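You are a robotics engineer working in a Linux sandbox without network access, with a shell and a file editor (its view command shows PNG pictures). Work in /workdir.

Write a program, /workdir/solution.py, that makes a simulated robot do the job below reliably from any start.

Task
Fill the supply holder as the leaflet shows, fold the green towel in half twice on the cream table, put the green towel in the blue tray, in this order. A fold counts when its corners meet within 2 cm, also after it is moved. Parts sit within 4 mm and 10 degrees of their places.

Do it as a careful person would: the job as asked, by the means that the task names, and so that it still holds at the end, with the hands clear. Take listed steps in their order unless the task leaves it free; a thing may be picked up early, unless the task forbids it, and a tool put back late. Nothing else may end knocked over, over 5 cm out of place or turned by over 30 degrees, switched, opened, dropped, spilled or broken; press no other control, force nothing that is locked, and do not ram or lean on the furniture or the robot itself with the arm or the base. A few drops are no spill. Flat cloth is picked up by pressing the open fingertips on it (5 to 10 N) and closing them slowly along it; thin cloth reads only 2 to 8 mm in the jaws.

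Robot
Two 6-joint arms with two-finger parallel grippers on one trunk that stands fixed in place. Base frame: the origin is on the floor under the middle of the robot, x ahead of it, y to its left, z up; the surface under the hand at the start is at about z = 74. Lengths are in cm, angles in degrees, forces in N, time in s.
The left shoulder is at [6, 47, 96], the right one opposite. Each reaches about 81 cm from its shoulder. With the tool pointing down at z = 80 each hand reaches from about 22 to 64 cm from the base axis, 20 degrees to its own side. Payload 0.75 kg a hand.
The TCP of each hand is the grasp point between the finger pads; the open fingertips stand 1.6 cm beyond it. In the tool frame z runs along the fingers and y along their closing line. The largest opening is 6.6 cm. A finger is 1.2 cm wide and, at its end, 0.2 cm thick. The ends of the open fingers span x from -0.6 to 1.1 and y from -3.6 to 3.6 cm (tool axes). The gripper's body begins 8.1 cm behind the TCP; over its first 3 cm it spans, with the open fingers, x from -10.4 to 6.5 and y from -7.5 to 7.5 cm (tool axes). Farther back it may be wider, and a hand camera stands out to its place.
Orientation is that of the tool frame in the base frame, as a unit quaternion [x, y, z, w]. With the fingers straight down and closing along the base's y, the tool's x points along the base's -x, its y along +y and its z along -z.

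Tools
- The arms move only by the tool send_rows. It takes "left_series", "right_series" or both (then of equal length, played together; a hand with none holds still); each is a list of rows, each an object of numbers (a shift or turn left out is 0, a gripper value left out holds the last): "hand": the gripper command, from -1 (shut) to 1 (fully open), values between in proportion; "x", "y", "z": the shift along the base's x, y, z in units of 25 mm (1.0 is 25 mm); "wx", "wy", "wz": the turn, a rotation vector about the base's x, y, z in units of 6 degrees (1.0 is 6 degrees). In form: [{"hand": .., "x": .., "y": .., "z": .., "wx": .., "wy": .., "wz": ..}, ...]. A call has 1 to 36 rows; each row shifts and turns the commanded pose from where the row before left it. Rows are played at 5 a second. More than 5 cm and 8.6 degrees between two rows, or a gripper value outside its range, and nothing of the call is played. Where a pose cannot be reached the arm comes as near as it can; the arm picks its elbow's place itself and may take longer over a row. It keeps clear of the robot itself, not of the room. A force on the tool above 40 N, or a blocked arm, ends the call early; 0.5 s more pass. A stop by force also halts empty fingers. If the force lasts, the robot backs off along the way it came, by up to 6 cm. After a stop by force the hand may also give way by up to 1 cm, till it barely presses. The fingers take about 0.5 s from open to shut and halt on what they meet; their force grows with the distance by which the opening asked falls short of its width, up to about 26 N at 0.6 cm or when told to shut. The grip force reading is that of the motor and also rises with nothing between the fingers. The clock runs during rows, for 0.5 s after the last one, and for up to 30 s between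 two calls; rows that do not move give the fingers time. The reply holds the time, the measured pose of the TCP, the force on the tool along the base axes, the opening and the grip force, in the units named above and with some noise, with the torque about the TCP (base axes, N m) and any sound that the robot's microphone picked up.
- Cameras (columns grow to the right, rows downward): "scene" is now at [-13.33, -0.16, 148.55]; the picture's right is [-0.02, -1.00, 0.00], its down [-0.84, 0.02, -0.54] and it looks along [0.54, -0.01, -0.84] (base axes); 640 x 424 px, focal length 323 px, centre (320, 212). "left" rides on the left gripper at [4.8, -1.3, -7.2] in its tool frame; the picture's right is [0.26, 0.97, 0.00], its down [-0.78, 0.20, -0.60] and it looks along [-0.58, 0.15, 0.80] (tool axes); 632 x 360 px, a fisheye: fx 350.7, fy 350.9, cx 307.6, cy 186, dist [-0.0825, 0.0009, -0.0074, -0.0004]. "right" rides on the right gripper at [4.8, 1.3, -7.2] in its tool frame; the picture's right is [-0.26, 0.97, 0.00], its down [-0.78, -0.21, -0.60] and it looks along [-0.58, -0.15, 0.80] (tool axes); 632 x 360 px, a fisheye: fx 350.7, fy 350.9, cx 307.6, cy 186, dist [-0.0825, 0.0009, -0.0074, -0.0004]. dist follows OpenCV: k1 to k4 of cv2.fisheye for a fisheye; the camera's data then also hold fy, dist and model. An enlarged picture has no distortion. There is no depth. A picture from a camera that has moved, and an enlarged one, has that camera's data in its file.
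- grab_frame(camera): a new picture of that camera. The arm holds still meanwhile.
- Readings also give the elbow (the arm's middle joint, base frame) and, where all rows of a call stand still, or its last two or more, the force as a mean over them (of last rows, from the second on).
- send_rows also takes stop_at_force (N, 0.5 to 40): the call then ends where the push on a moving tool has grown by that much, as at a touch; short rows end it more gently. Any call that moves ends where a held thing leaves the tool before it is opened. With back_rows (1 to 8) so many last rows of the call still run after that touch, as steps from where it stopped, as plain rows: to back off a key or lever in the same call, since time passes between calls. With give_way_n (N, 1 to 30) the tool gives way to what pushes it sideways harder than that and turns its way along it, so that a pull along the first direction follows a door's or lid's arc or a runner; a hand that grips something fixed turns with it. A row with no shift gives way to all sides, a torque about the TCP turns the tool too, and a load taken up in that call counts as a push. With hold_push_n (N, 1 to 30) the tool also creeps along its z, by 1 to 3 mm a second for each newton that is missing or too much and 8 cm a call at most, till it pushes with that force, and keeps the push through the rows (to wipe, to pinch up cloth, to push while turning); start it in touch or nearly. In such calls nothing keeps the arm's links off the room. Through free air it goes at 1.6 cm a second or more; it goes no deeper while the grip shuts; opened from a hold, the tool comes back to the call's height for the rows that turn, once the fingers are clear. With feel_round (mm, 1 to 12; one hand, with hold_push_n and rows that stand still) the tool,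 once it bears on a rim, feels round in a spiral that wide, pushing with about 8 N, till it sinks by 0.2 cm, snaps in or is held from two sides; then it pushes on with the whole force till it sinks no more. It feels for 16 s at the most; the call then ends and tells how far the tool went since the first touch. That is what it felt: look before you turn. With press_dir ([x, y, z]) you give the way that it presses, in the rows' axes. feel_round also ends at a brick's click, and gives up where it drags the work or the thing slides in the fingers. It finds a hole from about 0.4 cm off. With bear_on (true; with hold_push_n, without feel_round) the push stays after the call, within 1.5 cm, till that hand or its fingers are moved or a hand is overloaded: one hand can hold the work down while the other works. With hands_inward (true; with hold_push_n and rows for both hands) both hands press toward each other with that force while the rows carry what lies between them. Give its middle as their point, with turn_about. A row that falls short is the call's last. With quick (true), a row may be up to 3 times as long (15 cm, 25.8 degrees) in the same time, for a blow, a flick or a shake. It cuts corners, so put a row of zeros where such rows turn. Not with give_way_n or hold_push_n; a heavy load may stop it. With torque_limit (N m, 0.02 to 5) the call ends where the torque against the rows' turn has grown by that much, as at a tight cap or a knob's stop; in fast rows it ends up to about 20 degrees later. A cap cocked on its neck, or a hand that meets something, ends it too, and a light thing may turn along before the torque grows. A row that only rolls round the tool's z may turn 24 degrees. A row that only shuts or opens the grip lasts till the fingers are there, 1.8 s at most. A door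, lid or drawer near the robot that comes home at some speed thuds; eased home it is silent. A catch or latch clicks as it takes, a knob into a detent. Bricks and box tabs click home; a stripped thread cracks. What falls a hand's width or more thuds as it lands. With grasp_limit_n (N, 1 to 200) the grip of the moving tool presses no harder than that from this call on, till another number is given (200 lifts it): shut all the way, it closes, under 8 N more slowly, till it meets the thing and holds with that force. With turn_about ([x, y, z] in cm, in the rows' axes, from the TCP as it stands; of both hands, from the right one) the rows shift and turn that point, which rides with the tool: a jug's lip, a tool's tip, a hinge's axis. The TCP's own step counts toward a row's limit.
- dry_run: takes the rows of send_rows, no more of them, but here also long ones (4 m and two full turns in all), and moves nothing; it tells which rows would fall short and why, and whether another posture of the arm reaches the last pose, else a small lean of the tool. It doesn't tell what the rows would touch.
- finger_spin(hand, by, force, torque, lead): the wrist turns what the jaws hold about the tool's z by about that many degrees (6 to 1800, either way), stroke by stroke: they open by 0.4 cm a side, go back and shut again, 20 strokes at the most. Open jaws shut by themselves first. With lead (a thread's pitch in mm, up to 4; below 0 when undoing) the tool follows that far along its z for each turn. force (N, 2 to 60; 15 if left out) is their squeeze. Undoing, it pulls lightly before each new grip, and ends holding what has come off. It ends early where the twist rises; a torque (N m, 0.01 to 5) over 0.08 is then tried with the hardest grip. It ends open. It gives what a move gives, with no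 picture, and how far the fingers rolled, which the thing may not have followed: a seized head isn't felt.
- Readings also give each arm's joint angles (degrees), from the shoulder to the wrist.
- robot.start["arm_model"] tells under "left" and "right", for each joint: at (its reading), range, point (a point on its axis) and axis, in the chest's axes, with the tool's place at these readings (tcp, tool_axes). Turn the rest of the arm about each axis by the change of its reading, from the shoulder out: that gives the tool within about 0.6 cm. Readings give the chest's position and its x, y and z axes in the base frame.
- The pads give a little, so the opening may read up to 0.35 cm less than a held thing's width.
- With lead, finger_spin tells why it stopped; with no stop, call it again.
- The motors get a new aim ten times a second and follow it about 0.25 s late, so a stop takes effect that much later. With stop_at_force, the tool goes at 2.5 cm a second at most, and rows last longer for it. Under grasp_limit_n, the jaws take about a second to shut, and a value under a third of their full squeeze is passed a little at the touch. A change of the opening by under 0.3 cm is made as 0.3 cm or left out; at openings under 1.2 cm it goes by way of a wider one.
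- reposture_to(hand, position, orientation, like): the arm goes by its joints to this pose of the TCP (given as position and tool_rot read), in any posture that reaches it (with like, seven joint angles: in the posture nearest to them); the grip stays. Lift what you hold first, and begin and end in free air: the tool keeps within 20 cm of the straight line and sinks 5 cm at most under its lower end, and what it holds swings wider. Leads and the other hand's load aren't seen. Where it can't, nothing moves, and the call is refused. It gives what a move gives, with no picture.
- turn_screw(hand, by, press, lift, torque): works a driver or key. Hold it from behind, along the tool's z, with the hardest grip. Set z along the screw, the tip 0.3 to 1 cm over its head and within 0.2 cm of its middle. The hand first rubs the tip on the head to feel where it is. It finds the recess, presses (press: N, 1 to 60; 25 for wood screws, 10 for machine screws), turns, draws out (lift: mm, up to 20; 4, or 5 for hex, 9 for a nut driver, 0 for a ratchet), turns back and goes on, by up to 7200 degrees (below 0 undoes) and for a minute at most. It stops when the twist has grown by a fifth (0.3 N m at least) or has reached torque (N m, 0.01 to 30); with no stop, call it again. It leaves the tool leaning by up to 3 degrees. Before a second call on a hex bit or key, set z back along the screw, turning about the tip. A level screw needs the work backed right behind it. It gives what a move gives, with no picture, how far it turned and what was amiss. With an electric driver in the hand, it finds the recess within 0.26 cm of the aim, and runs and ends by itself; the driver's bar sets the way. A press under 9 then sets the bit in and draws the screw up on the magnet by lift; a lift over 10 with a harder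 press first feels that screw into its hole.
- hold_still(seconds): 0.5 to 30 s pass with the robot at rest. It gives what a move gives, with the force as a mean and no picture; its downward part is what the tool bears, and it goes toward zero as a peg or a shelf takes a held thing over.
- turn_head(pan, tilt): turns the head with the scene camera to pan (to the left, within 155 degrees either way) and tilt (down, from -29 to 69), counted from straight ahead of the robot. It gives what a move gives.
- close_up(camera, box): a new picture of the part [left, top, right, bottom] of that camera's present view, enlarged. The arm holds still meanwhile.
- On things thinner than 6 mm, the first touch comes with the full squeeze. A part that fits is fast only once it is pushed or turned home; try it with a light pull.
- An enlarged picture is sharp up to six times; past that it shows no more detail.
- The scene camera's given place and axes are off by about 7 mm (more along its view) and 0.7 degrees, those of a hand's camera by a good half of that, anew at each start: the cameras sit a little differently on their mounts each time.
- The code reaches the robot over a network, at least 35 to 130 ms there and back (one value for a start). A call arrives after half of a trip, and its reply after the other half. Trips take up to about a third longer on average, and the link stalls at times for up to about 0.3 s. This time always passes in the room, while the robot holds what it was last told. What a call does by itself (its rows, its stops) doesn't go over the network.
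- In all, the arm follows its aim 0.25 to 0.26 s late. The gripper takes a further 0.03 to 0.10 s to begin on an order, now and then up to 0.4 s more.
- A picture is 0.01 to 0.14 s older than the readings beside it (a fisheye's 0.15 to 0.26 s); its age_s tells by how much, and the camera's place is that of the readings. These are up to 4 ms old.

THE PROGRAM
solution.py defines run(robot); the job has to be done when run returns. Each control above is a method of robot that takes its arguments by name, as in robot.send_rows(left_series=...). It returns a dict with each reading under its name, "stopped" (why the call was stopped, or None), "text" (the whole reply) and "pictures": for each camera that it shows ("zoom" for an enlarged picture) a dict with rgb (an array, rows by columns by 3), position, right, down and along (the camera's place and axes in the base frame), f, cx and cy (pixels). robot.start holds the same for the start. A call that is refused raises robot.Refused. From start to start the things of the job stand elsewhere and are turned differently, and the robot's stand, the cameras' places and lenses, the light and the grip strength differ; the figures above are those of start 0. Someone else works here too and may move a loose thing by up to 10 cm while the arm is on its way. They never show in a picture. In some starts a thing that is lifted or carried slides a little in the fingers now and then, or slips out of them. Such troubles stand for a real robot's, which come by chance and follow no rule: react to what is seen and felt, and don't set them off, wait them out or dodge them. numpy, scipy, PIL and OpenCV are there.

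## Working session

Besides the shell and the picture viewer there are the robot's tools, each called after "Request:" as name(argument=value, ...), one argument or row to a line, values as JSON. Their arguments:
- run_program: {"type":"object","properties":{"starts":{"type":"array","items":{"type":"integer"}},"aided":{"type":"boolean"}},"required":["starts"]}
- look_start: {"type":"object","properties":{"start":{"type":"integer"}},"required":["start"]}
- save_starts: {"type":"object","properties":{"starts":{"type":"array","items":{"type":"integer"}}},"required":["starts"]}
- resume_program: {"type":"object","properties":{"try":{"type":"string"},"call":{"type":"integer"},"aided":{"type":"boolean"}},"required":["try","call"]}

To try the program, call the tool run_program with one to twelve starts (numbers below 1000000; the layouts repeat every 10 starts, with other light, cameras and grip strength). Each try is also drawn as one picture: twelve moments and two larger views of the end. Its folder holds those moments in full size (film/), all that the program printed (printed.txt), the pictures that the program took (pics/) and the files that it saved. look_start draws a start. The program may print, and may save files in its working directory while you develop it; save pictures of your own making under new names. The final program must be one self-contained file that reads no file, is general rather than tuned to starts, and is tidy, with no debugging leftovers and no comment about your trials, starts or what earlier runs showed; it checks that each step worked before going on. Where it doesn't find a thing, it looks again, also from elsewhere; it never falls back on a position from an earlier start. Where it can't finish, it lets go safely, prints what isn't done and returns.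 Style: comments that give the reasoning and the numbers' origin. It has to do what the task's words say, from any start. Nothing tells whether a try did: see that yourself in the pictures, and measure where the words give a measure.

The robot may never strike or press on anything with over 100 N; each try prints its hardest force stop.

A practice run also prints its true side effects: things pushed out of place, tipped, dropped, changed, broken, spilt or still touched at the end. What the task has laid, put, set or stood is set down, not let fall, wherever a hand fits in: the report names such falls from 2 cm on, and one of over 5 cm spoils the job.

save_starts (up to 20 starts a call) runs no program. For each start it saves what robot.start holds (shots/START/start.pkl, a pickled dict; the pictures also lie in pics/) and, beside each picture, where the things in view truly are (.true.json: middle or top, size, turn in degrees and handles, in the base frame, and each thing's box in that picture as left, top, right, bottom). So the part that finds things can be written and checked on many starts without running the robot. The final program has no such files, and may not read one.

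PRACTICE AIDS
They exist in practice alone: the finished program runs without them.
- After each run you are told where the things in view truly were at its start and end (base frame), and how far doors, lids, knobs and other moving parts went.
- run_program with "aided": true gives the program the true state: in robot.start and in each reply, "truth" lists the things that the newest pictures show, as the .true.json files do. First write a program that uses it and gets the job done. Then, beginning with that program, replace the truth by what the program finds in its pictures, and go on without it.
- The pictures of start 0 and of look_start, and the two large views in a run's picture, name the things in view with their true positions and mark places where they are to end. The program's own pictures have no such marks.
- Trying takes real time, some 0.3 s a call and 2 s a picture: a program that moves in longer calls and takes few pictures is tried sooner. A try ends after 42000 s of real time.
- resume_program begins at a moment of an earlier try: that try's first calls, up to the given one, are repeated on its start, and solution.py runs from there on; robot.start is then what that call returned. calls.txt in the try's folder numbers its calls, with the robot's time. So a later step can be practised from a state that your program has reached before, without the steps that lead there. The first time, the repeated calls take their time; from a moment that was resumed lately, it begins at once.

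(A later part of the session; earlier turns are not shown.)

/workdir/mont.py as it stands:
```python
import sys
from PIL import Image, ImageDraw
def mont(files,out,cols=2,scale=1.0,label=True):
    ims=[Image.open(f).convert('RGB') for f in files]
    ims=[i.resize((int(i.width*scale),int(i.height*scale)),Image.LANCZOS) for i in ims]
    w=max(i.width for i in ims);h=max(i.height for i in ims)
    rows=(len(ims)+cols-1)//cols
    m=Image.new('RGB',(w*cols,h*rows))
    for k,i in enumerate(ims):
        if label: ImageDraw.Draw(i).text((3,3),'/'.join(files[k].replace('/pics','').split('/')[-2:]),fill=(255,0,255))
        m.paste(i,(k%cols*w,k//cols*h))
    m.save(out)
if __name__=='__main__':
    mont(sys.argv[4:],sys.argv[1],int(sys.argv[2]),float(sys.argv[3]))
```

View /workdir/runs/096_start447/film.png

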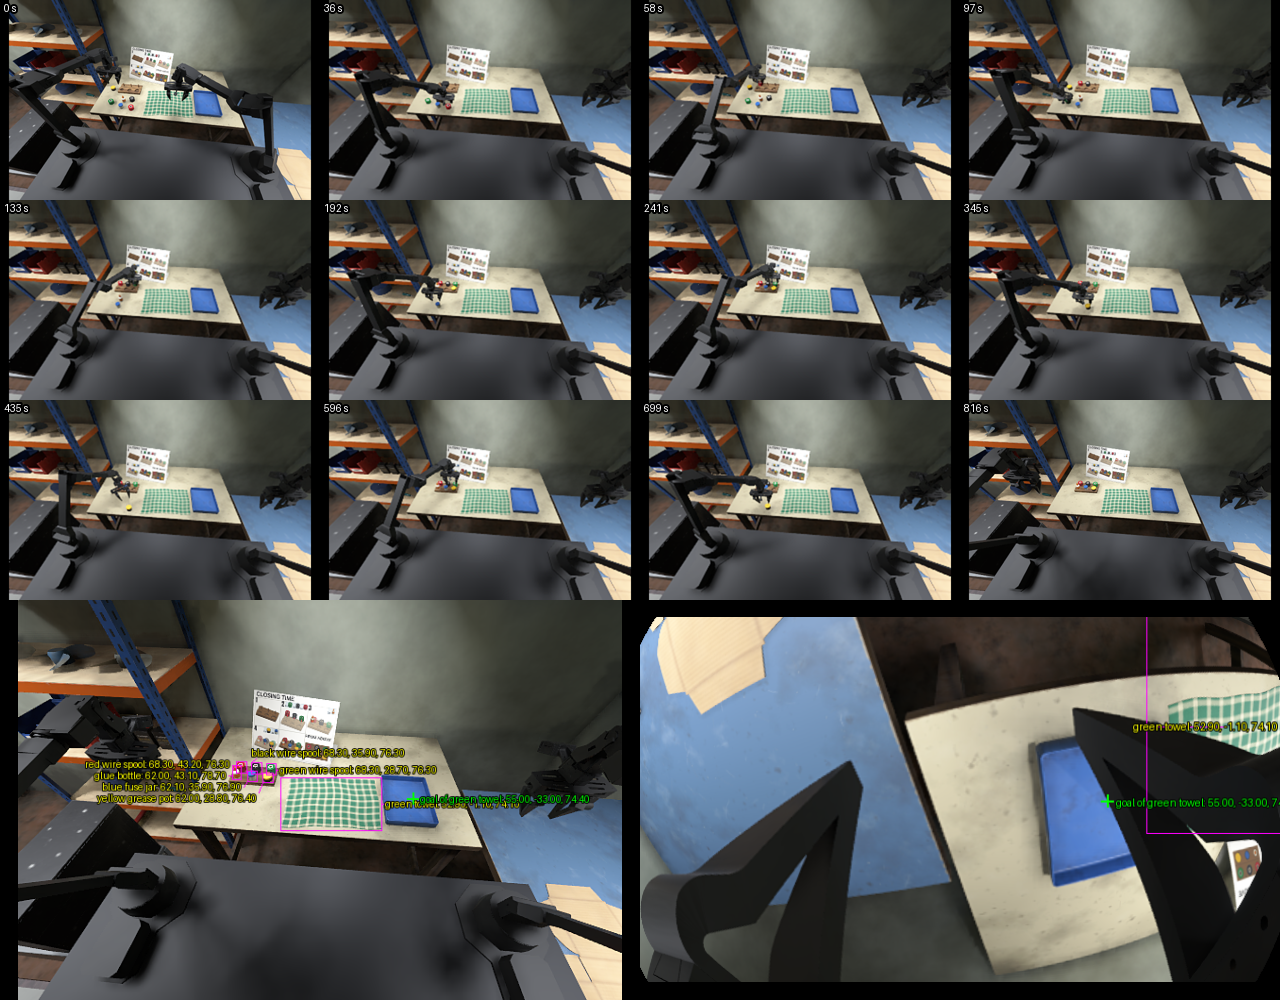

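```bash
cd /workdir && ls runs | tail -12 && cat runs/096_start447/printed.txt && ls runs/096_start447/pics | grep png | tr '\n' ' '
```

```text
095_start418
095_start419
096_start440
096_start441
096_start442
096_start443
096_start444
096_start445
096_start446
096_start447
096_start448
096_start449
Setback: the green spool is not in the fingers.
Setback: the grease pot is no longer where it was.
Setback: the grease pot is no longer where it was.
Setback: the green spool is not in the fingers.
Setback: the grease pot is no longer where it was.
Setback: the grease pot is no longer where it was.
Setback: the grease pot is no longer where it was.
Stopped: the parts do not stay in their seats. Not done: fill the holder; fold the towel once; fold it again; put it in the tray.
000_left.png 000_right.png 000_scene.png 005_scene.png 006_zoom.png 007_zoom.png 008_zoom.png 009_zoom.png 010_zoom.png 011_zoom.png 013_zoom.png 017_left.png 020_left.png 022_left.png 023_zoom.png 027_left.png 031_left.png 038_left.png 055_left.png 061_left.png 068_left.png 080_left.png 086_left.png 097_zoom.png 098_zoom.png 102_left.png 109_left.png 120_left.png 126_left.png 133_left.png 140_left.png 146_left.png 153_left.png 156_left.png 165_left.png 171_left.png 177_left.png 185_left.png 193_zoom.png 196_left.png 202_zoom.png 203_zoom.png 208_left.png 224_zoom.png 225_zoom.png 229_left.png 236_left.png 247_left.png 252_left.png 258_zoom.png 262_left.png 278_zoom.png 279_zoom.png 283_left.png 288_zoom.png 289_zoom.png 292_left.png 297_left.png 313_zoom.png 314_zoom.png 317_left.png 322_zoom.png 323_zoom.png 327_left.png 331_left.png 347_zoom.png 348_zoom.png 351_left.png 358_left.png 366_left.png 376_left.png 381_zoom.png 385_left.png 397_zoom.png 398_zoom.png 401_left.png 405_left.png 421_zoom.png 422_zoom.png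 425_left.png 433_left.png 444_left.png 449_left.png 455_zoom.png 459_left.png 475_zoom.png 476_zoom.png 479_left.png 484_zoom.png 485_zoom.png 488_left.png 492_left.png 508_zoom.png 509_zoom.png 512_left.png 517_zoom.png 518_zoom.png 522_left.png 526_left.png 541_zoom.png 542_zoom.png 545_left.png 551_zoom.png 552_zoom.png 555_left.png 559_left.png 575_zoom.png 576_zoom.png 579_left.png 585_left.png 592_left.png 
```

```bash
cd /workdir && wc -l src/*.py && cat src/50_fill.py
```

```text
   142 src/10_geometry.py
   358 src/15_things.py
   297 src/20_robot.py
   131 src/30_calib.py
   257 src/40_survey.py
   442 src/50_fill.py
   396 src/60_cloth.py
    37 src/90_main.py
  2060 total

# ---------------------------------------------------------------- filling the holder

PAD = np.array([0.12, 0.0, 0.7])   # the middle of the finger pads, tool axes
SLACK = 1.3                        # how much wider than a fallen part the fingers open
GRIP = 20                          # N: holds the parts against the push into their seats and spares the bottle
TOP = TableTop(TABLE * UP)
AROUND = block([-26, -16, 0], [16, 24, 6])   # from the holder: the corner of the table that is kept for the supplies
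LEANS = np.arange(-35, 51, 5)      # of a hand just over the table: beyond these, its cameras would touch it


class Filler:
    """Puts the parts into the holder with the left hand."""

    def __init__(self, rig, holder, leaflet, seats, table_edge):
        self.rig, self.arm, self.holder, self.leaflet, self.seats = rig, rig.left, holder, leaflet, seats
        self.table_edge = table_edge
        self.parts = {}      # by name, as last seen or left
        self.astray = set()  # names of those that stand neither freely on the table nor in their seats
        self.refuted = {}    # by name, where the hand's camera did not find the part standing
        self.spots = []      # places known to be on the table

    def seat(self, part):
        """Where the part's foot belongs."""
        return self.holder.world([*self.seats[part.name][:2], Holder.FLOOR])

    @staticmethod
    def rim(part):
        """How high over the seat the part's foot meets its peg or its pocket's rim."""
        return (Holder.PEG_TOP if part.is_spool else Holder.RAIL_TOP) - Holder.FLOOR

    def is_home(self, part):
        return part.name not in self.astray and norm(self.parts.get(part.name, part).pos - self.seat(part)) < 0.1

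    def note(self, part, astray=False):
        self.parts[part.name] = part
        self.astray = self.astray | {part.name} if astray else self.astray - {part.name}

    def others(self, part):
        return [p for name, p in self.parts.items() if name != part.name]

    def places(self, view, z):
        """A grid at height z over as much of the table near the holder as the picture shows."""
        grid = area(self.holder.pos, 40, z)
        return grid[view.inside(view.project(grid)) & (grid[:, 0] > self.table_edge) & (self.leaflet.distance(grid) > 1)
                    & (grid[:, 1] < self.holder.pos[1] + AROUND[-1, 1] - 1.5)]

    def seek(self, view, part, mask=None):
        """The part in any attitude and anywhere in the picture, or None."""
        middles = self.places(view, TABLE + 2.3)
        for other in self.others(part):
            middles = middles[other.distance(middles) > 0.5]
        return locate_fallen(view, part, middles, self.others(part), mask)

    def survey(self):
        """See where the parts are, with the hands parked."""
        loose = [part for part in PARTS if not self.is_home(part)]
        self.parts = {part.name: self.parts[part.name] for part in PARTS if part not in loose}
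        if self.parts:
            self.check_seats()
        if loose:
            self.find_loose(loose)

    def find_loose(self, loose):
        """A toppled part can pass for a standing one, so each is also sought in any attitude."""
        wide = self.rig.zoom(self.holder.pos + AROUND)
        feet = self.places(wide, TABLE)
        feet = feet[self.holder.distance(feet) > 1]
        standing = {part.name: locate(wide, part, feet) for part in loose}
        self.parts.update({name: part for name, part in standing.items() if part})
        for part in loose:
            stood, lying = standing[part.name], self.seek(wide, part)
            log(part.name,stood and stood.pos,lying and round(lying.tilt)) #DEV
            toppled = stood and lying and lying.tilt > 15 and norm(lying.middle - stood.middle) < 4
            if stood and not toppled and norm(stood.pos - self.refuted.get(part.name, 0)) > 1:
                self.note(stood)
            elif lying or stood:
                self.note(lying or stood, astray=True)

    def check_seats(self):
        """Note the seated parts that do not show in their seats. On the rim, they seem a centimetre or more off."""
        view = self.rig.zoom(self.holder.world(block([-2, -12, 0], [14, 12, 8])))
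        for part in self.parts.values():
            found = locate(view, part, area(part.pos, 3.5, part.pos[2]), self.others(part) + [self.holder])
            log('CHECK',part.name,found and found.pos-part.pos,tfoot(self.rig,part)) #DEV
            if not found or norm(found.pos - part.pos) > 0.6:
                self.astray.add(part.name)

    def calibrate(self):
        """Learn the left arm's error: roughly from the towel's checks, then from the holder itself."""
        self.survey()
        self.spots = [(a.pos + b.pos) / 2 for a, b in itertools.combinations_with_replacement(self.parts.values(), 2)]
        first_sighting(self.arm, look_for(self.rig, find_towel, "the towel"))
        self.arm.go((self.holder.world([0, 0, 12]), tool(0, 10)))
        if not sight_thing(self.arm, self.arm.look(), self.holder, 1.4, list(self.parts.values())):
            raise Setback("the left hand's camera does not recognise the holder")

    @staticmethod
    def grip_height(part):
        """Of the pads over the part's foot: the fingertips have to stay above the rail when it is in a pocket."""
        return 1.9 if part.is_spool else 2.7

    @staticmethod
    def span(held):
        """How wide a part is between the fingers: across its body, or from end to end."""
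        return 2 * held.radius if abs(held.axes[1, 2]) < 0.7 else held.height

    @staticmethod
    def opening(part):
        return min(2 * part.radius + 2.0, 6.5)

    def grasp_pose(self, part, foot, axes):
        return foot + UP * self.grip_height(part) - axes @ PAD, axes

    @staticmethod
    def clearance(pose, points, obstacles):
        return min(thing.distance(pose[0] + points @ pose[1].T).min() for thing in obstacles)

    def plan(self, part):
        """The tool axes for picking the part up and for setting it down that leave the hand most room.

        Both have the same lean, so that the part stays upright; a lean also gives reach.
        """
        obstacles, found = self.others(part) + [self.holder, self.leaflet], []
        front = heading(self.holder.axes[:, 0])
        for lean in (10, 15, 20, 25, 0):
            choices = []
            for foot, opening, yaws in ((part.pos, self.opening(part), range(-100, 101, 10)),
                                        (self.seat(part), 2 * part.radius + 0.9, range(-40, 41, 10))):
                poses = {yaw: self.grasp_pose(part, foot, tool(front + yaw, lean)) for yaw in yaws}
                choices.append([(min(self.clearance(pose, hand_points(opening), obstacles), 1.0) - 0.004 * abs(yaw),
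                                 pose[1]) for yaw, pose in poses.items() if self.arm.reaches(pose[0] + UP * 5, pose[1])])
            found += [(min(a, b) + 0.3 * (a + b) - 0.01 * abs(lean - 10), pick, place)
                      for (a, pick), (b, place) in itertools.product(*choices)]
        if not found:
            raise Setback(f"the {part.name} is out of reach")
        return max(found, key=lambda plan: plan[0])[1:]

    def travel(self, pos, axes, held=None, opening=None):
        """Up, across and down, no higher than is needed to clear the things on the way by 1.5 cm."""
        now, now_axes = self.arm.pose()
        points, obstacles = hand_points(opening or self.arm.width), list(self.parts.values())
        if held:
            points = np.vstack([points, held.rims(), held.pos])
            obstacles = self.others(held)
        turn, shares = rotvec(axes @ now_axes.T), np.linspace(0, 1, int(norm(pos - now)) + 4)
        way = np.vstack([at(now + t * (pos - now), 0) + points @ (rot(t * turn) @ now_axes).T for t in shares])
        height = min(now[2], pos[2])
        while min(thing.distance(way + UP * height).min() for thing in obstacles + [self.holder, TOP]) < 1.5:
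            height += 0.5
        stopped = self.arm.go((at(now, max(height, now[2])), now_axes), (at(pos, max(height, pos[2])), axes),
                              (pos, axes), speed=17, opening=opening)
        log(' travel',round(height-TABLE,1),self.arm.pose()[0]-pos,stopped) #DEV
        self.check_grip(held)
        if norm(self.arm.pose()[0] - pos) > 2:   # the high corner of the way was just out of reach
            self.arm.go((pos, axes), speed=10)

    def check_grip(self, held):
        if held and abs(self.arm.width - self.span(held)) > 0.8:
            raise Setback(f"the {held.name} is not in the fingers")

    def sight_held(self, view, held):
        """The held part in tool axes, from a hand picture. If it doesn't fit where it was, it may have slid
        down in the fingers or swung about them."""
        part = held.posed(view.tcp + view.tool @ held.pos, view.tool @ held.axes)
        mask, pivot, fits = finger_mask(self.arm, view, 5), view.tcp + view.tool @ PAD, []
        for swing, sunk in itertools.product((0, -12, 12), (0, 0.6, 1.2)):
            guess = part.moved(np.r_[swing * view.tool[:, 1], -sunk * UP], pivot)
            change, share = align(view, guess, [3, 3, 0, 0.3, 0.3, 0.3], (20, 14, 9, 6, 4, 3, 2), pivot,
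                                  others=[self.holder], mask=mask)
            log(' held',swing,sunk,change,round(share,2)) #DEV
            fits.append((share - 0.1 * bool(fits), guess.moved(change, pivot)))
            if share > 0.55:
                break
        return max(fits, key=lambda fit: fit[0])[1].in_hand(view.tcp, view.tool)

    def in_room(self, held):
        tcp, axes = self.arm.pose()
        return held.posed(tcp + axes @ held.pos, axes @ held.axes)

    def hover(self, part):
        """Get the open hand over the part, following it if it has been moved. Returns it as seen from there
        and the tool axes for picking it up and for setting it down."""
        for _ in range(3):
            pick, place = self.plan(part)
            above = at(self.grasp_pose(part, part.pos, pick)[0], TABLE + part.height + 3.5)
            self.travel(above, pick, opening=self.opening(part))
            view = in_shade(self.arm.look())
            mask = finger_mask(self.arm, view)
            seen = locate(view, part, area(part.pos, 11, TABLE), self.others(part) + [self.holder], mask, lift=0.4)
            log(' seen',seen and seen.pos-part.pos) #DEV
            keep(view,[seen or part],[],mask) #DEV
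            if seen is None:
                self.refuted[part.name] = part.pos
                break
            if norm(seen.pos - part.pos) < 1.5:
                return seen, pick, place
            part = self.parts[part.name] = seen.levelled()
        raise Setback(f"the {part.name} is no longer where it was")

    def pick(self, part):
        """Grip the part; returns it in tool axes, and the tool axes for setting it down."""
        arm = self.arm
        seen, pick, place = self.hover(part)
        pos, _ = self.grasp_pose(part, seen.pos, pick)
        arm.go((at(pos, arm.pose()[0][2] - 1), pick), (pos + UP, pick), speed=10)
        arm.go((pos, pick), speed=5)
        miss = pos - arm.pose()[0]
        log(' at',miss) #DEV
        if norm(miss[:2]) > 0.2:
            arm.nudge(PAD, miss)
        tcp, axes = arm.pose()
        arm.grip(0, rows=5, grasp_limit_n=GRIP)
        log(' grip',arm.width,arm.pose()[0]-pos) #DEV
        held = seen.posed(axes.T @ (seen.pos - tcp) * [1, 0, 1], axes.T)
        self.check_grip(held)
        return held, place

    def sight(self, held):
        """Learn from one hand picture how the part sits in the fingers and where the hand is over the holder."""
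        view = self.arm.look()
        held = self.sight_held(view, held)
        sight_thing(self.arm, view, self.holder, 0.6, self.others(held) + [self.in_room(held)])
        log(' foot',self.in_room(held).pos-self.seat(held),'true',tfoot(self.rig,held)) #DEV
        return held

    def lower(self, held):
        """Steer the part down into its seat in small steps, till it bears on something.

        The seats leave 0.17 cm of room a side. The arm is soft, so the push is gentle as long as the command
        is no more than 0.6 cm ahead of the part; on the rim, it then drops in as soon as it is steered right.
        """
        seat, rim, ahead, stalls = self.seat(held), self.rim(held), 0.0, 0
        for _ in range(22):
            miss = self.in_room(held).pos - seat
            over, off = miss[2] - rim, norm(miss[:2])
            if over > 0.7:
                down = over - 0.4
            elif over > -0.3:
                down = 0.3 if off < 0.12 + 0.3 * max(over, 0) or over < 0.1 else 0.0
            else:
                down = np.clip(miss[2] + 0.2, 0.3, 0.6)
            down = min(down, max(0.6 - ahead, 0) if over < 0.15 else 9)
            stalls += ahead > 0.45
            log('   step',miss,round(down,2),round(ahead,2),self.arm.reading('force')) #DEV
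            if miss[2] < 0.1 or stalls > (0 if miss[2] < 0.4 else 4):
                return
            self.arm.nudge(held.pos, -miss * (0.8 if off > 0.06 else 0), down)
            self.check_grip(held)
            sunk = miss[2] - (self.in_room(held).pos - seat)[2]
            ahead = max(ahead + down - sunk, 0) if over - sunk < 0.15 else 0.0

    def insert(self, held, axes):
        """Carry the part to its seat and lower it in. Returns it as it then sits in the fingers, and if it is home."""
        arm, seat, rim = self.arm, self.seat(held), self.rim(held)
        self.travel(seat + UP * (rim + 1.7) - axes @ held.pos, axes, held)
        held = self.sight(held)
        for _ in range(5):
            part = self.in_room(held)
            # Too far off, tilted by over 4 degrees, or stuck: lift it clear and set it upright over the seat.
            if norm((part.pos - seat)[:2]) > 0.8 or part.axes[2, 2] < 0.997 or part.pos[2] < seat[2] + rim + 0.3:
                tcp, now = arm.pose()
                axes = rot(np.degrees(np.cross(part.axes[:, 2], UP))) @ now
                pos = seat + UP * (rim + 1.0) - axes @ held.pos
                arm.go((at(tcp, pos[2] + 0.8), now), (pos + 0.8 * UP, axes), (pos, axes), speed=6)
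                held = self.sight(held)
            self.lower(held)
            held = self.sight(held)
            if self.in_room(held).pos[2] < seat[2] + 0.4:
                return held, True
            log(' RETRY') #DEV
        return held, False

    def release(self, held):
        self.arm.grip(2 * held.radius + 0.9)
        tcp, axes = self.arm.pose()
        self.arm.go((tcp + UP * (held.height - self.grip_height(held) + 2.5), axes), speed=10)

    def search(self, part):
        """Look further for a part that the survey missed: over the towel, then from above with the hand's camera."""
        found = self.seek(self.rig.zoom(self.holder.pos + AROUND - 30 * LEFT), part)
        for offset in ([-12, -4, 0], [-12, 10, 0], [-22, 4, 0]):
            if not found:
                self.arm.go(self.arm.reachable(self.holder.pos + offset, 20, DOWN), speed=17, opening=FULL)
                view = self.arm.look()
                found = self.seek(view, part, finger_mask(self.arm, view))
        if not found:
            raise Setback(f"cannot find the {part.name}")
        self.note(found, astray=True)

    def room(self, held, pose):
        """How near the hand comes to other things on its last 3 cm to this pose. The tool's axes may be
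        3 degrees off, so its far points need more room; its fingertips may come close to the table."""
        points = hand_points(self.span(held) + SLACK)
        points = np.vstack([points, points - 3 * UP])
        placed = pose[0] + points @ pose[1].T
        gaps = [thing.distance(placed) for thing in self.others(held) + [self.holder, self.leaflet]]
        return (np.min(gaps + [TOP.distance(placed) + 0.5], axis=0) - 0.05 * norm(points)).min()

    @staticmethod
    def righting(held):
        """The lean of the hand that brings a held part nearest to upright, and how many degrees are then left."""
        ups = np.array([(tool(0, lean) @ held.axes)[2, 2] for lean in LEANS]).clip(-1, 1)
        left = np.degrees(np.arccos(np.abs(ups) if held.is_spool else ups))   # a spool's ends are alike
        best = np.argmin(left + 0.2 * np.abs(LEANS))
        return LEANS[best], left[best]

    def first_reachable(self, choices, part):
        """The best of these (merit, pose) that the arm gets to from above, its wrist staying over the table."""
        limit = self.arm.shoulder[1] + 11
        poses = [pose for _, pose in sorted(choices, key=lambda choice: -choice[0])
                 if (pose[0] - Arm.WRIST * pose[1][:, 2])[1] < limit]
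        refused = []
        for pos, axes in poses:
            alike = any(norm(pos - p) < 8 and norm(rotvec(axes @ a.T)) < 12 for p, a in refused)
            if len(refused) < 40 and not alike and self.arm.reaches(pos, axes) and self.arm.reaches(pos + 5 * UP, axes):
                if self.arm.can_go((pos + 5 * UP, axes), (pos, axes)):
                    return pos, axes
                refused.append((pos, axes))
        raise Setback(f"the {part.name} is out of reach")

    def grasp_fallen(self, part):
        """A pose for gripping a part in any attitude: with room for the hand, and so that a turn of the wrist
        can right it. If only its ends can be gripped, it is laid on a free spot and righted from there."""
        up, now, choices = part.axes[:, 2], self.arm.pose()[1], []
        for yaw, lean, back, shallow in itertools.product(range(-120, 121, 10), range(-40, 51, 10),
                                                          (0, 15, 30), (0, 0.8)):
            axes = rot([0, -back, 0]) @ tool(yaw, lean)
            along = axes[:, 1] @ up
            if not 0.1 < abs(along) < 0.99:
                closing = up * np.sign(along) if abs(along) > 0.5 else unit(axes[:, 1] - along * up)
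                axes = rot(np.degrees(np.cross(axes[:, 1], closing))) @ axes
                pos = part.middle - axes @ (PAD + shallow * UP)
                held = part.in_hand(pos, axes)
                room = self.room(held, (pos, axes)) if self.span(held) + SLACK < FULL else -9
                if room > -0.7:
                    merit = min(6 * room, room, 0.8) - self.righting(held)[1] / 50 - axes[2, 2] / 2 - shallow
                    choices.append((merit - norm(rotvec(axes @ now.T)) / 400, (pos, axes)))
        return self.first_reachable(choices, part)

    def free_spot(self, held):
        """The pose for setting a held part on the table, with room round it: as nearly upright as may be, or else
        laid with its top pointing away from the arm, from where it is best righted."""
        (lean, left), now, choices = self.righting(held), self.arm.pose()[1], []
        obstacles = self.others(held) + [self.holder, self.leaflet]
        for spot, yaw in itertools.product(self.spots, range(-120, 121, 20)):
            laid = rot([0, 0, yaw]) @ now
            away = (laid @ held.axes)[:, 2] @ unit(at(spot - self.arm.shoulder, 0))
            for axes, merit in ((tool(yaw, lean), 3 if left < 28 else 0),
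                                (laid, 1.5 * (abs(away) if held.is_spool else away))):
                pos = at(spot - axes @ held.middle, TABLE - (held.rims() @ axes[2]).min())
                room = min(self.room(held, (pos, axes)), self.clearance((pos, axes), held.rims(), obstacles) - 1.5)
                cramped = max(30 - norm(pos - Arm.WRIST * axes[:, 2] - self.arm.shoulder), 0)
                merit += min(6 * room, room, 1.5) - norm(rotvec(axes @ now.T)) / 300 - cramped / 10
                choices.append((merit, (pos, axes)))
        return self.first_reachable(choices, held)

    def inspect(self, part, pose, reach, attitudes):
        """The part as the hand's camera shows it from this pose, within reach cm of where it was; or None."""
        self.travel(*pose, opening=FULL)
        view = self.arm.look()
        mask = finger_mask(self.arm, view)
        seen = locate_fallen(view, part, part.middle + cube(reach, 9), self.others(part) + [self.holder], mask,
                             depth=0.6, least=0.12, attitudes=attitudes)
        log('  true',tpose(self.rig,part),'tool',rotvec(pose[1]@DOWN.T)); keep(view,[seen or part],[],mask); saveview2(view,self,part) #DEV
        return seen

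    def stand_up(self, part):
        """Take up a stray part and set it on a free spot. From a tilt of 25 degrees it still tips onto its foot."""
        arm, (pos, axes) = self.arm, self.grasp_fallen(part)
        opening = self.span(part.in_hand(pos, axes)) + SLACK
        # The arm's error changes with its posture, so a last look from where the grip begins corrects the place.
        attitudes = [part.axes, part.axes @ rot([180, 0, 0])] if part.is_spool else [part.axes]
        shift = (self.inspect(part, (pos - 6 * axes[:, 2], axes), 1.2, attitudes) or part).middle - part.middle
        pos, part = pos + shift, part.posed(part.pos + shift, part.axes)
        arm.go((pos - 6 * axes[:, 2], axes), (pos - 3.5 * axes[:, 2], axes), speed=8, opening=opening)
        for back in (1.2, 0):
            arm.go((pos - back * axes[:, 2], axes), speed=4)
        held = part.in_hand(*arm.pose())
        held.pos = held.pos - held.middle * LEFT   # the closing jaws centre it
        arm.grip(0, rows=5, grasp_limit_n=GRIP)
        log('  regrip',arm.width,self.span(held),arm.pose()[0]-pos,'tool',rotvec(axes@DOWN.T),self.righting(held)) #DEV
        self.check_grip(held)
        pos, axes = self.free_spot(held)
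        self.travel(pos + 2 * UP, axes, held)
        arm.go((pos + 0.8 * UP, axes), speed=5)
        arm.send([{}] * 5, hold_push_n=3, press_dir=[0, 0, -1], bear_on=True)
        log('  stood',arm.pose()[0]-pos,pos,rotvec(axes@DOWN.T)); keep(arm.look(),[self.in_room(held)]); log('  true',tpose(self.rig,part)) #DEV
        arm.grip(opening)
        tcp, axes = arm.pose()
        arm.go((tcp - 6 * axes[:, 2] + UP, axes), speed=8)

    def recover(self, part):
        """Get a stray part to stand freely on the table, unless both cameras agree that it is in its seat."""
        rough = self.parts[part.name]
        seen = self.inspect(rough, self.arm.reachable(rough.middle - 2.5 * AHEAD, 9.5, DOWN), 2.8, ATTITUDES)
        if not seen:
            raise Setback(f"the hand's camera does not recognise the {part.name}")
        self.refuted.pop(part.name, None)
        if seen.tilt < 8 and norm(seen.pos - self.seat(part)) < 0.6:   # from above, a tilt hardly shows
            self.note(part.posed(self.seat(part), np.eye(3)))
            self.rig.withdraw()
            self.survey()
            if self.is_home(part):
                return
        self.note(seen, astray=True)
        self.stand_up(seen)
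        self.rig.withdraw()
        self.survey()
        if part.name in self.astray or part.name not in self.parts:
            raise Setback(f"the {part.name} does not stand upright yet")

    def fetch(self, part):
        """Bring a part into its seat; if it won't go in, put it back for a fresh grip."""
        if part.name not in self.parts:
            self.search(part)
        if part.name in self.astray:
            self.recover(part)
        if self.is_home(part):
            return
        held, place = self.pick(self.parts[part.name])
        tcp, axes = self.arm.pose()
        held, home = self.insert(held, place)
        if not home:
            self.travel(tcp + 0.3 * UP, axes, held)
            self.release(held)
            raise Setback(f"the {part.name} does not go into its seat")
        self.release(held)
        self.note(part.posed(self.seat(part), np.eye(3)))

    def fill(self):
        """Seat the parts in the leaflet's order; then see again to any that the scene camera shows out of place."""
        for attempt in range(3):
            for part in PARTS:
                log('==',part.name) #DEV
                persist(self.rig, self.fetch, part, tries=6, regroup=self.survey)
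            self.rig.withdraw()
            if attempt == 0:
                self.survey()
            if not self.astray:
                return
        raise Trouble("the parts do not stay in their seats")
```

```bash
cd /workdir && P=runs/096_start447/pics && python3 mont.py /tmp/m.png 3 0.8 $P/000_scene.png $P/023_zoom.png $P/177_left.png $P/185_left.png $P/193_zoom.png $P/196_left.png $P/202_zoom.png $P/208_left.png $P/229_left.png && cat src/15_things.py
```

```text
# ---------------------------------------------------------------- shapes of the things

class Solid:
    """A rigid thing with a pose; subclasses give its shape in its own axes."""

    def __init__(self, pos, axes=np.eye(3)):
        self.pos, self.axes = np.array(pos, float), axes

    def local(self, points):
        return (points - self.pos) @ self.axes

    def world(self, points):
        return self.pos + np.asarray(points, float) @ self.axes.T

    def posed(self, pos, axes):
        thing = copy.copy(self)
        thing.pos, thing.axes = np.array(pos, float), axes
        return thing

    def moved(self, change, pivot):
        turn = rot(change[:3])
        return self.posed(pivot + turn @ (self.pos - pivot) + change[3:], turn @ self.axes)

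    def in_hand(self, tcp, axes):
        """The thing in the axes of a tool at this pose."""
        return self.posed(axes.T @ (self.pos - tcp), axes.T @ self.axes)

    def levelled(self):
        """The thing flat on the table, with the same heading."""
        return self.posed(at(self.pos, TABLE), rot([0, 0, heading(self.axes[:, 0])]))

    def distance(self, points):
        """Signed distance of points from the surface (a lower bound off the corners)."""
        return self.gap(self.local(points))


class TableTop(Solid):
    def gap(self, points):
        return points[..., 2]


def box_gap(points, low, high):
    return np.maximum(np.subtract(low, points), points - high).max(-1)


def line(a, b, step=0.3):
    """Points along an edge, ends left out, each with the edge's direction."""
    a, b = np.array(a, float), np.array(b, float)
    count = max(int(norm(b - a) / step), 1)
    points = a + (np.arange(count)[:, None] + 0.5) / count * (b - a)
    return np.hstack([points, np.tile(unit(b - a), (count, 1))])


def ring(centre, radius, step=0.25):
    a = np.linspace(0, 2 * np.pi, max(int(2 * np.pi * radius / step), 8), endpoint=False)
    out, along = np.c_[np.cos(a), np.sin(a), 0 * a], np.c_[-np.sin(a), np.cos(a), 0 * a]
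    return np.hstack([np.array(centre) + radius * out, along])


def flanks(foot, lower, upper, eye):
    """The two outlines, seen from eye, of an upright cone between the rings lower and upper (height, radius)."""
    (z0, r0), (z1, r1) = lower, upper
    towards = eye - at(foot, 0)
    slope = (r1 - r0) / (z1 - z0)
    cosine = (r0 + slope * (towards[2] - z0)) / max(norm(towards[:2]), 1e-6)
    if abs(cosine) >= 1:
        return []
    ways = [rot([0, 0, s * np.degrees(np.arccos(cosine))]) @ unit(at(towards, 0)) for s in (-1, 1)]
    return [line(at(foot, z0) + r0 * way, at(foot, z1) + r1 * way, 0.2) for way in ways]


class Part(Solid):
    """A round part, its origin in the middle of its foot. Its profile runs from the foot's rim up and then
    in over the top, as (height, radius, colour of the band that ends there)."""

    def __init__(self, name, colour, profile):
        super().__init__(np.zeros(3))
        self.name, self.colour, self.profile = name, colour, profile
        self.height, self.radius = max(p[0] for p in profile), max(p[1] for p in profile)
        self.top_radius = max(p[1] for p in profile if p[0] == self.height)
        self.bands = [(a[:2], b[:2], b[2]) for a, b in zip(profile, profile[1:])]
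        self.waist = min(self.height / 2, 2.9)   # the middle of its round body
        self.is_spool = name.endswith("spool")

    @property
    def middle(self):
        return self.world([0, 0, self.waist])

    @property
    def tilt(self):
        return np.degrees(np.arccos(np.clip(self.axes[2, 2], -1, 1)))

    def rims(self, colour=None):
        """Points round its rims, or those of the bands of one colour, as it is now placed."""
        rims = {rim for a, b, own in self.bands if colour in (None, own) for rim in (a, b)}
        return self.world(np.vstack([ring([0, 0, z], r, 0.8)[:, :3] for z, r in sorted(rims) if r > 0]))

    def gap(self, points):
        side = [p for a, b, _ in self.bands if b[0] > a[0] for p in (a, b)]
        z = points[..., 2]
        radius = np.interp(z, [p[0] for p in side], [p[1] for p in side])
        return np.maximum(norm(points[..., :2]) - radius, np.maximum(-z, z - self.height))

    def edges(self, eye):
        found = [ring([0, 0, z], r) for z, r, _ in self.profile if r > 0]
        return np.vstack(found + [e for a, b, _ in self.bands if b[0] > a[0] for e in flanks([0, 0], a, b, eye)])

    def patches(self):
        """Sample points of the surface with their normals, areas and colours, and the number of their zone:
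        bands of one colour that adjoin are one zone. Grey takes on the table's tint unless it faces upward."""
        out = []
        for zone, (colour, bands) in enumerate(itertools.groupby(self.bands, key=lambda band: band[2])):
            for (z0, r0), (z1, r1), _ in bands if colour else ():
                length = np.hypot(z1 - z0, r1 - r0)
                rings = int(np.ceil(length / 0.9))
                for t, way in itertools.product((np.arange(rings) + 0.5) / rings, ring([0, 0, 0], 1, 0.6)[:, :3]):
                    z, r = z0 + t * (z1 - z0), r0 + t * (r1 - r0)
                    normal = (way * (z1 - z0) - UP * (r1 - r0)) / length
                    if colour != "grey" or self.axes[2] @ normal > 0.5:
                        out.append((way * r + UP * z, normal, r * length / rings, colour, zone))
        return [np.array(column) for column in zip(*out)]


def spool(colour):
    return Part(f"{colour} spool", colour, [(0, 2.2, None), (3.0, 2.2, colour), (3.0, 1.11, colour),
                                            (3.0, 0.69, "white"), (3.0, 0, None)])


# The supplies in the order of the leaflet's steps; sizes as measured in close pictures.
PARTS = [spool("red"), spool("black"), spool("green"),
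         Part("glue bottle", "orange", [(0, 1.45, None), (1.5, 1.5, None), (3.94, 1.5, "orange"), (4.58, 1.5, None),
                                        (5.37, 0.8, "white"), (6.06, 0.8, "orange"), (7.8, 0.19, "orange"),
                                        (7.8, 0, None)]),
         Part("grease pot", "yellow", [(0, 2.07, None), (2.36, 2.14, "black"), (3.3, 2.15, "yellow"),
                                       (3.3, 0, "yellow")]),
         Part("fuse jar", "blue", [(0, 1.71, None), (3.22, 1.78, "grey"), (4.2, 1.8, "blue"), (4.2, 0, "blue")])]


class Holder(Solid):
    """The supply holder, its origin at the middle of its front foot edge and x towards its back: a plate
    with a raised rail of three pockets in front and three pegs behind (measured in close pictures)."""

    WIDTH, DEPTH, FLOOR = 20.93, 12.0, 0.8
    RAIL_DEPTH, RAIL_TOP = 5.8, 1.95
    POCKETS = [(2.92, 7.25, 1.62), (2.92, 0, 1.88), (2.92, -7.25, 2.23)]   # x, y, radius; left to right
    PEGS = [(9.25, 7.25, 0.5), (9.25, 0, 0.5), (9.25, -7.25, 0.5)]
    PEG_TOP, PEG_TAPER = 4.21, 0.6

    def gap(self, points):
        half, z = self.WIDTH / 2, points[..., 2]
        plate = box_gap(points, [0, -half, 0], [self.DEPTH, half, self.FLOOR])
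        rail = box_gap(points, [0, -half, 0], [self.RAIL_DEPTH, half, self.RAIL_TOP])
        for x, y, r in self.POCKETS:
            rail = np.maximum(rail, r - norm(points[..., :2] - [x, y]))
        pegs = [np.maximum(norm(points[..., :2] - [x, y]) - r, z - self.PEG_TOP) for x, y, r in self.PEGS]
        return np.min([plate, rail] + pegs, axis=0)

    def edges(self, eye):
        half, back, rail, floor, top = self.WIDTH / 2, self.DEPTH, self.RAIL_DEPTH, self.FLOOR, self.RAIL_TOP
        found = [line([x, -half, z], [x, half, z]) for x, z in ((0, 0), (0, top), (rail, top), (back, floor))]
        for y in (-half, half):
            found += [line([x0, y, z], [x1, y, z]) for x0, x1, z in ((0, rail, top), (rail, back, floor), (0, back, 0))]
        for x, y, r in self.POCKETS:
            found += [ring([x, y, top], r), ring([x, y, floor], r)]
        for x, y, r in self.PEGS:
            found += flanks([x, y], (floor, r), (self.PEG_TOP - self.PEG_TAPER, r), eye) + [ring([x, y, floor], r)]
        return np.vstack(found)


class Tray(Solid):
    """The blue tray, its origin in the middle of its foot and x along its length."""

    HALF, HEIGHT, WALL, FLOOR = np.array([13.0, 10.0]), 3.5, 0.3, 0.4

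    def gap(self, points):
        hollow = box_gap(points, at(self.WALL - self.HALF, self.FLOOR), at(self.HALF - self.WALL, 99))
        return np.maximum(box_gap(points, at(-self.HALF, 0), at(self.HALF, self.HEIGHT)), -hollow)

    def edges(self, eye):
        corners = self.HALF * [[1, 1], [1, -1], [-1, -1], [-1, 1], [1, 1]]
        return np.vstack([line(at(a, z), at(b, z), 0.5) for a, b in zip(corners, corners[1:]) for z in (0, self.HEIGHT)])


# ---------------------------------------------------------------- seeing

# Hue (degrees), saturation and brightness (table = 1) of each colour, once the picture is balanced on the table.
COLOURS = {"red": ((-25, 10), (0.42, 2), (0.2, 9)), "orange": ((15, 34), (0.6, 2), (0.3, 9)),
           "yellow": ((38, 58), (0.56, 2), (0.4, 9)), "green": ((100, 170), (0.3, 2), (0.12, 9)),
           "blue": ((198, 238), (0.33, 2), (0.15, 9)), "wood": ((17, 38), (0.4, 0.7), (0.25, 1.0)),
           "black": ((-99, 999), (-1, 0.5), (-1, 0.42)), "white": ((-99, 999), (-1, 0.19), (0.6, 9)),
           "grey": ((-99, 999), (-1, 0.17), (0.35, 9)), "cream": ((28, 62), (0.15, 0.37), (0.55, 1.5)),
           "shaded white": ((-99, 999), (-1, 0.38), (0.36, 9)), "shaded black": ((-99, 999), (-1, 2), (-1, 0.2))}
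CREAM, PAPER = np.array([1.0, 0.93, 0.75]), np.array([1.1, 1.05, 0.96])   # table and leaflet in the same light


def table_colour(view):
    """Exposure and colour cast differ between pictures; the bare table is the commonest bright, pale, yellowish tint."""
    uv = np.dstack(np.meshgrid(np.arange(0, view.size[0], 4), np.arange(0, view.size[1], 4)))
    rgb = blur(view.rgb, 1.5)[::4, ::4] + 1
    hue, saturation, value = cv2.cvtColor(rgb, cv2.COLOR_RGB2HSV).transpose(2, 0, 1)
    pale = (hue > 25) & (hue < 100) & (saturation > 0.09) & (saturation < 0.46) & (value > 40)
    rgb = rgb[pale & (view.rays(uv)[..., 2] < -0.6)]   # flatter rays meet the leaflet or the wall
    if len(rgb) < 60:
        return 160 * CREAM
    tints = np.log(rgb[:, ::2] / rgb[:, 1:2])
    alike = norm(tints[::len(tints) // 200 + 1, None] - tints) < 0.07
    rgb = rgb[alike[np.argmax(alike @ rgb[:, 1] ** 2)]]
    return np.median(rgb[rgb[:, 1] >= np.percentile(rgb[:, 1], 30)], axis=0)


def colour_map(view, name):
    """For each pixel, from 0 to 1, how well it has that colour."""
    if name not in view.maps:
        if "hsv" not in view.maps:
            balanced = blur(view.rgb, 0.7) * (CREAM / view.maps.get("table", table_colour(view)))
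            view.maps["hsv"] = cv2.cvtColor(balanced.astype(np.float32), cv2.COLOR_RGB2HSV)
            view.maps["hsv"][..., 0] = (view.maps["hsv"][..., 0] + 60) % 360 - 60
        low, high = np.array(COLOURS[name], np.float32).T
        hsv = view.maps["hsv"]
        view.maps[name] = np.clip(0.5 + np.minimum(hsv - low, high - hsv) / np.float32([6, 0.1, 0.15]), 0, 1).prod(2)
    return view.maps[name]


def in_shade(view):
    """The view with wider bounds on white and black, for things that are under the hand or on their sides."""
    view = copy.copy(view)
    view.maps = {name: np.maximum(colour_map(view, name), colour_map(view, f"shaded {name}"))
                 for name in ("white", "black")}
    return view


def part_scores(view, part, feet, mask=None):
    """How well the picture shows the part, turned as it is now, with its foot at each of the places feet.

    1 is a full match of its colours with none of its main colour round about; mask marks hidden pixels.
    """
    points, normals, areas, colours, zones = part.patches()
    points, normals = feet[:, None] + points @ part.axes.T, normals @ part.axes.T
    weights = areas * np.clip((unit(view.pos - points) * normals).sum(2) - 0.15, 0, None)
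    uv = view.project(points)
    whole = weights.sum(1) + 1e-6
    weights = weights * view.inside(uv) * (1 if mask is None else 1 - sample(mask, uv))
    match = np.zeros(weights.shape)
    for colour in set(colours):
        match[:, colours == colour] = sample(colour_map(view, colour), uv[:, colours == colour])
    score = np.ones(len(feet))
    for zone in set(zones):  # each has to be there, however small; a hidden one tells nothing
        own = zones == zone
        score *= ((weights * match)[:, own].sum(1) + 0.007 * whole) / (weights[:, own].sum(1) + 0.01 * whole)
    halo = ring([0, 0, part.height], part.top_radius + 0.6, 0.8)[:, :3] @ part.axes.T
    outward, halo = unit(halo - halo.mean(0)), feet[:, None] + halo
    uv = view.project(halo)
    beyond = (((unit(view.pos - halo) * outward).sum(2) < 0) * view.inside(uv)
              * (1 if mask is None else 1 - sample(mask, uv)))
    spill = (sample(colour_map(view, part.colour), uv) * beyond).sum(1) / (beyond.sum(1) + 0.5)
    return score ** (1 / len(set(zones))) * (1 - spill) * (weights.sum(1) > 0.5 * whole)


def outline_scores(view, part, feet, mask=None):
    """As part_scores, for a part in any attitude: the picture also has to change all round the outline of its
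    main colour. That tells a black part from its shadow, and a part's size and so its distance."""
    uv, ways = view.project(feet[:, None] + part.rims(part.colour) - part.pos), ring([0, 0, 0], 1, 0.3)[:, :2]
    pixels = view.focal[0] / norm(feet - view.pos)[:, None, None]   # per cm
    hull = np.take_along_axis(uv, (uv @ ways.T).argmax(1)[..., None], axis=1)
    outer, inner = (np.hstack([side + t * (np.roll(side, 1, axis=1) - side) for t in (0, 0.33, 0.67)])
                    for side in (hull + 0.35 * pixels * ways, hull - 0.35 * pixels * ways))
    step = norm(np.log((sample(view.rgb, outer) + 10.0) / (sample(view.rgb, inner) + 10.0)))
    shown = view.inside(outer) * (1 if mask is None else 1 - sample(mask, outer))
    ended = (np.interp(step, [0.25, 0.6], [0, 1])
             * np.maximum(1 - sample(colour_map(view, part.colour), outer), step > 0.6))
    share = (ended * shown).sum(1) / (0.8 * shown.sum(1) + 0.2 * shown.shape[1])
    return part_scores(view, part, feet, mask) * share ** 1.5


def best_foot(view, part, feet, mask=None):
    """The best of these places for the part, refined between them, and its score."""
    scores = part_scores(view, part, feet, mask)
    fine = feet[np.argsort(scores)[-6:], None] + at(list(itertools.product(np.arange(-0.3, 0.31, 0.15), repeat=2)), 0)
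    scores = part_scores(view, part, fine.reshape(-1, 3), mask)
    return fine.reshape(-1, 3)[scores.argmax()], scores.max()


def edge_offsets(image, uv, normals, reach):
    """How far along its normal the nearest clear step of colour lies from each pixel; NaN where there is none."""
    steps = np.arange(-reach - 1, reach + 1.01, 0.5)
    across = uv[:, None] + steps[:, None] * normals[:, None]
    along = normals[:, None, ::-1] * [1, -1]
    profile = np.mean([sample(image, across + k * along) for k in (-1.5, 0, 1.5)], axis=0)
    slope, steps = norm(profile[:, 2:] - profile[:, :-2]), steps[1:-1]
    best, rows = np.argmax((slope * np.exp(-0.5 * (steps / reach) ** 2))[:, 1:-1], 1) + 1, np.arange(len(uv))
    a, b, c = (slope[rows, best + k] for k in (-1, 0, 1))
    offsets = steps[best] + 0.25 * np.clip((a - c) / (a - 2 * b + c - 1e-9), -1, 1)
    return np.where((b > 3.5) & (b >= a) & (b >= c), offsets, np.nan)


def seen_edges(view, thing, others=(), mask=None):
    """The thing's edge points that nothing hides in this picture: places, pixels, and the edges' normals there."""
    edges = thing.edges(thing.local(view.pos))
    points, tangents = thing.world(edges[:, :3]), edges[:, 3:] @ thing.axes.T
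    uv = view.project(points)
    sight = points[:, None] + unit(view.pos - points)[:, None] * np.geomspace(0.12, 11, 22)[:, None]
    clear = view.inside(uv, 5) & (thing.distance(sight).min(1) > -0.02)
    for other in others:
        clear &= other.distance(sight).min(1) > 0.15
    if mask is not None:
        clear &= sample(mask, uv) == 0
    along = unit(view.project(points + 0.01 * tangents) - uv)
    return points[clear], uv[clear], along[clear, ::-1] * [1, -1]


def align(view, thing, spread, reaches, pivot=None, start=None, others=(), mask=None):
    """Turn (about pivot) and shift a thing till its edges lie on the picture's.

    spread is how far each of the six may be expected to be off, reaches are the search widths in pixels.
    Returns the change and the share of the visible edge points that found an edge within 1.2 pixels.
    """
    pivot = thing.pos if pivot is None else pivot
    change, share = np.zeros(6) if start is None else np.array(start, float), 0.0
    image, prior = blur(view.rgb, 0.7), np.diag(1 / np.maximum(spread, 1e-3) ** 2)
    for reach in reaches:
        points, uv, normals = seen_edges(view, thing.moved(change, pivot), others, mask)
        if len(points) < 20:
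            return change, 0.0
        offsets = edge_offsets(image, uv, normals, reach)
        found = np.isfinite(offsets)
        arms = points - pivot - change[3:]
        moves = [np.cross(np.radians(e), arms) for e in np.eye(3)] + list(np.eye(3))
        slopes = np.column_stack([((view.project(points + 0.01 * m) - uv) * normals).sum(1) * 100 for m in moves])[found]
        step, offsets = np.zeros(6), offsets[found]
        for _ in range(6):  # Cauchy weights; neighbouring points err alike, so each counts for a tenth
            weights = 0.1 / ((0.2 * reach) ** 2 + (offsets - slopes @ step) ** 2)
            step = np.linalg.solve((slopes.T * weights) @ slopes + prior,
                                   (slopes.T * weights) @ offsets - prior @ change)
        change = change + step
        share = np.sum(np.abs(offsets - slopes @ step) < 1.2) / len(points)
    return change, share


def rough_shift(view, thing, span, others=(), mask=None):
    """The level shift, up to span cm, that lays most of the thing's edges on steps in the picture."""
    points, _, normals = seen_edges(view, thing, others, mask)
    shifts = at(list(itertools.product(np.arange(-span, span + 0.01, 0.2), repeat=2)), 0)
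    uv, image = view.project(points + shifts[:, None]), blur(view.rgb, 1.5)
    steps = np.minimum(norm(sample(image, uv + 2 * normals) - sample(image, uv - 2 * normals)), 25)
    steps = np.where(view.inside(uv, 4) & (True if mask is None else sample(mask, uv) == 0), steps, 8)
    return np.r_[0, 0, 0, shifts[steps.sum(1).argmax()]]


def blobs(mask, close=0, least=1):
    """Outer contours of a mask's patches, the largest first."""
    mask = cv2.morphologyEx(mask.astype(np.uint8), cv2.MORPH_CLOSE, disc(close))
    contours = cv2.findContours(mask, cv2.RETR_EXTERNAL, cv2.CHAIN_APPROX_NONE)[0]
    return sorted((c[:, 0] for c in contours if cv2.contourArea(c) >= least), key=lambda c: -cv2.contourArea(c))


def filled(contour, shape):
    return cv2.fillPoly(np.zeros(shape[:2], np.uint8), [np.round(contour).astype(np.int32)], 1)
```

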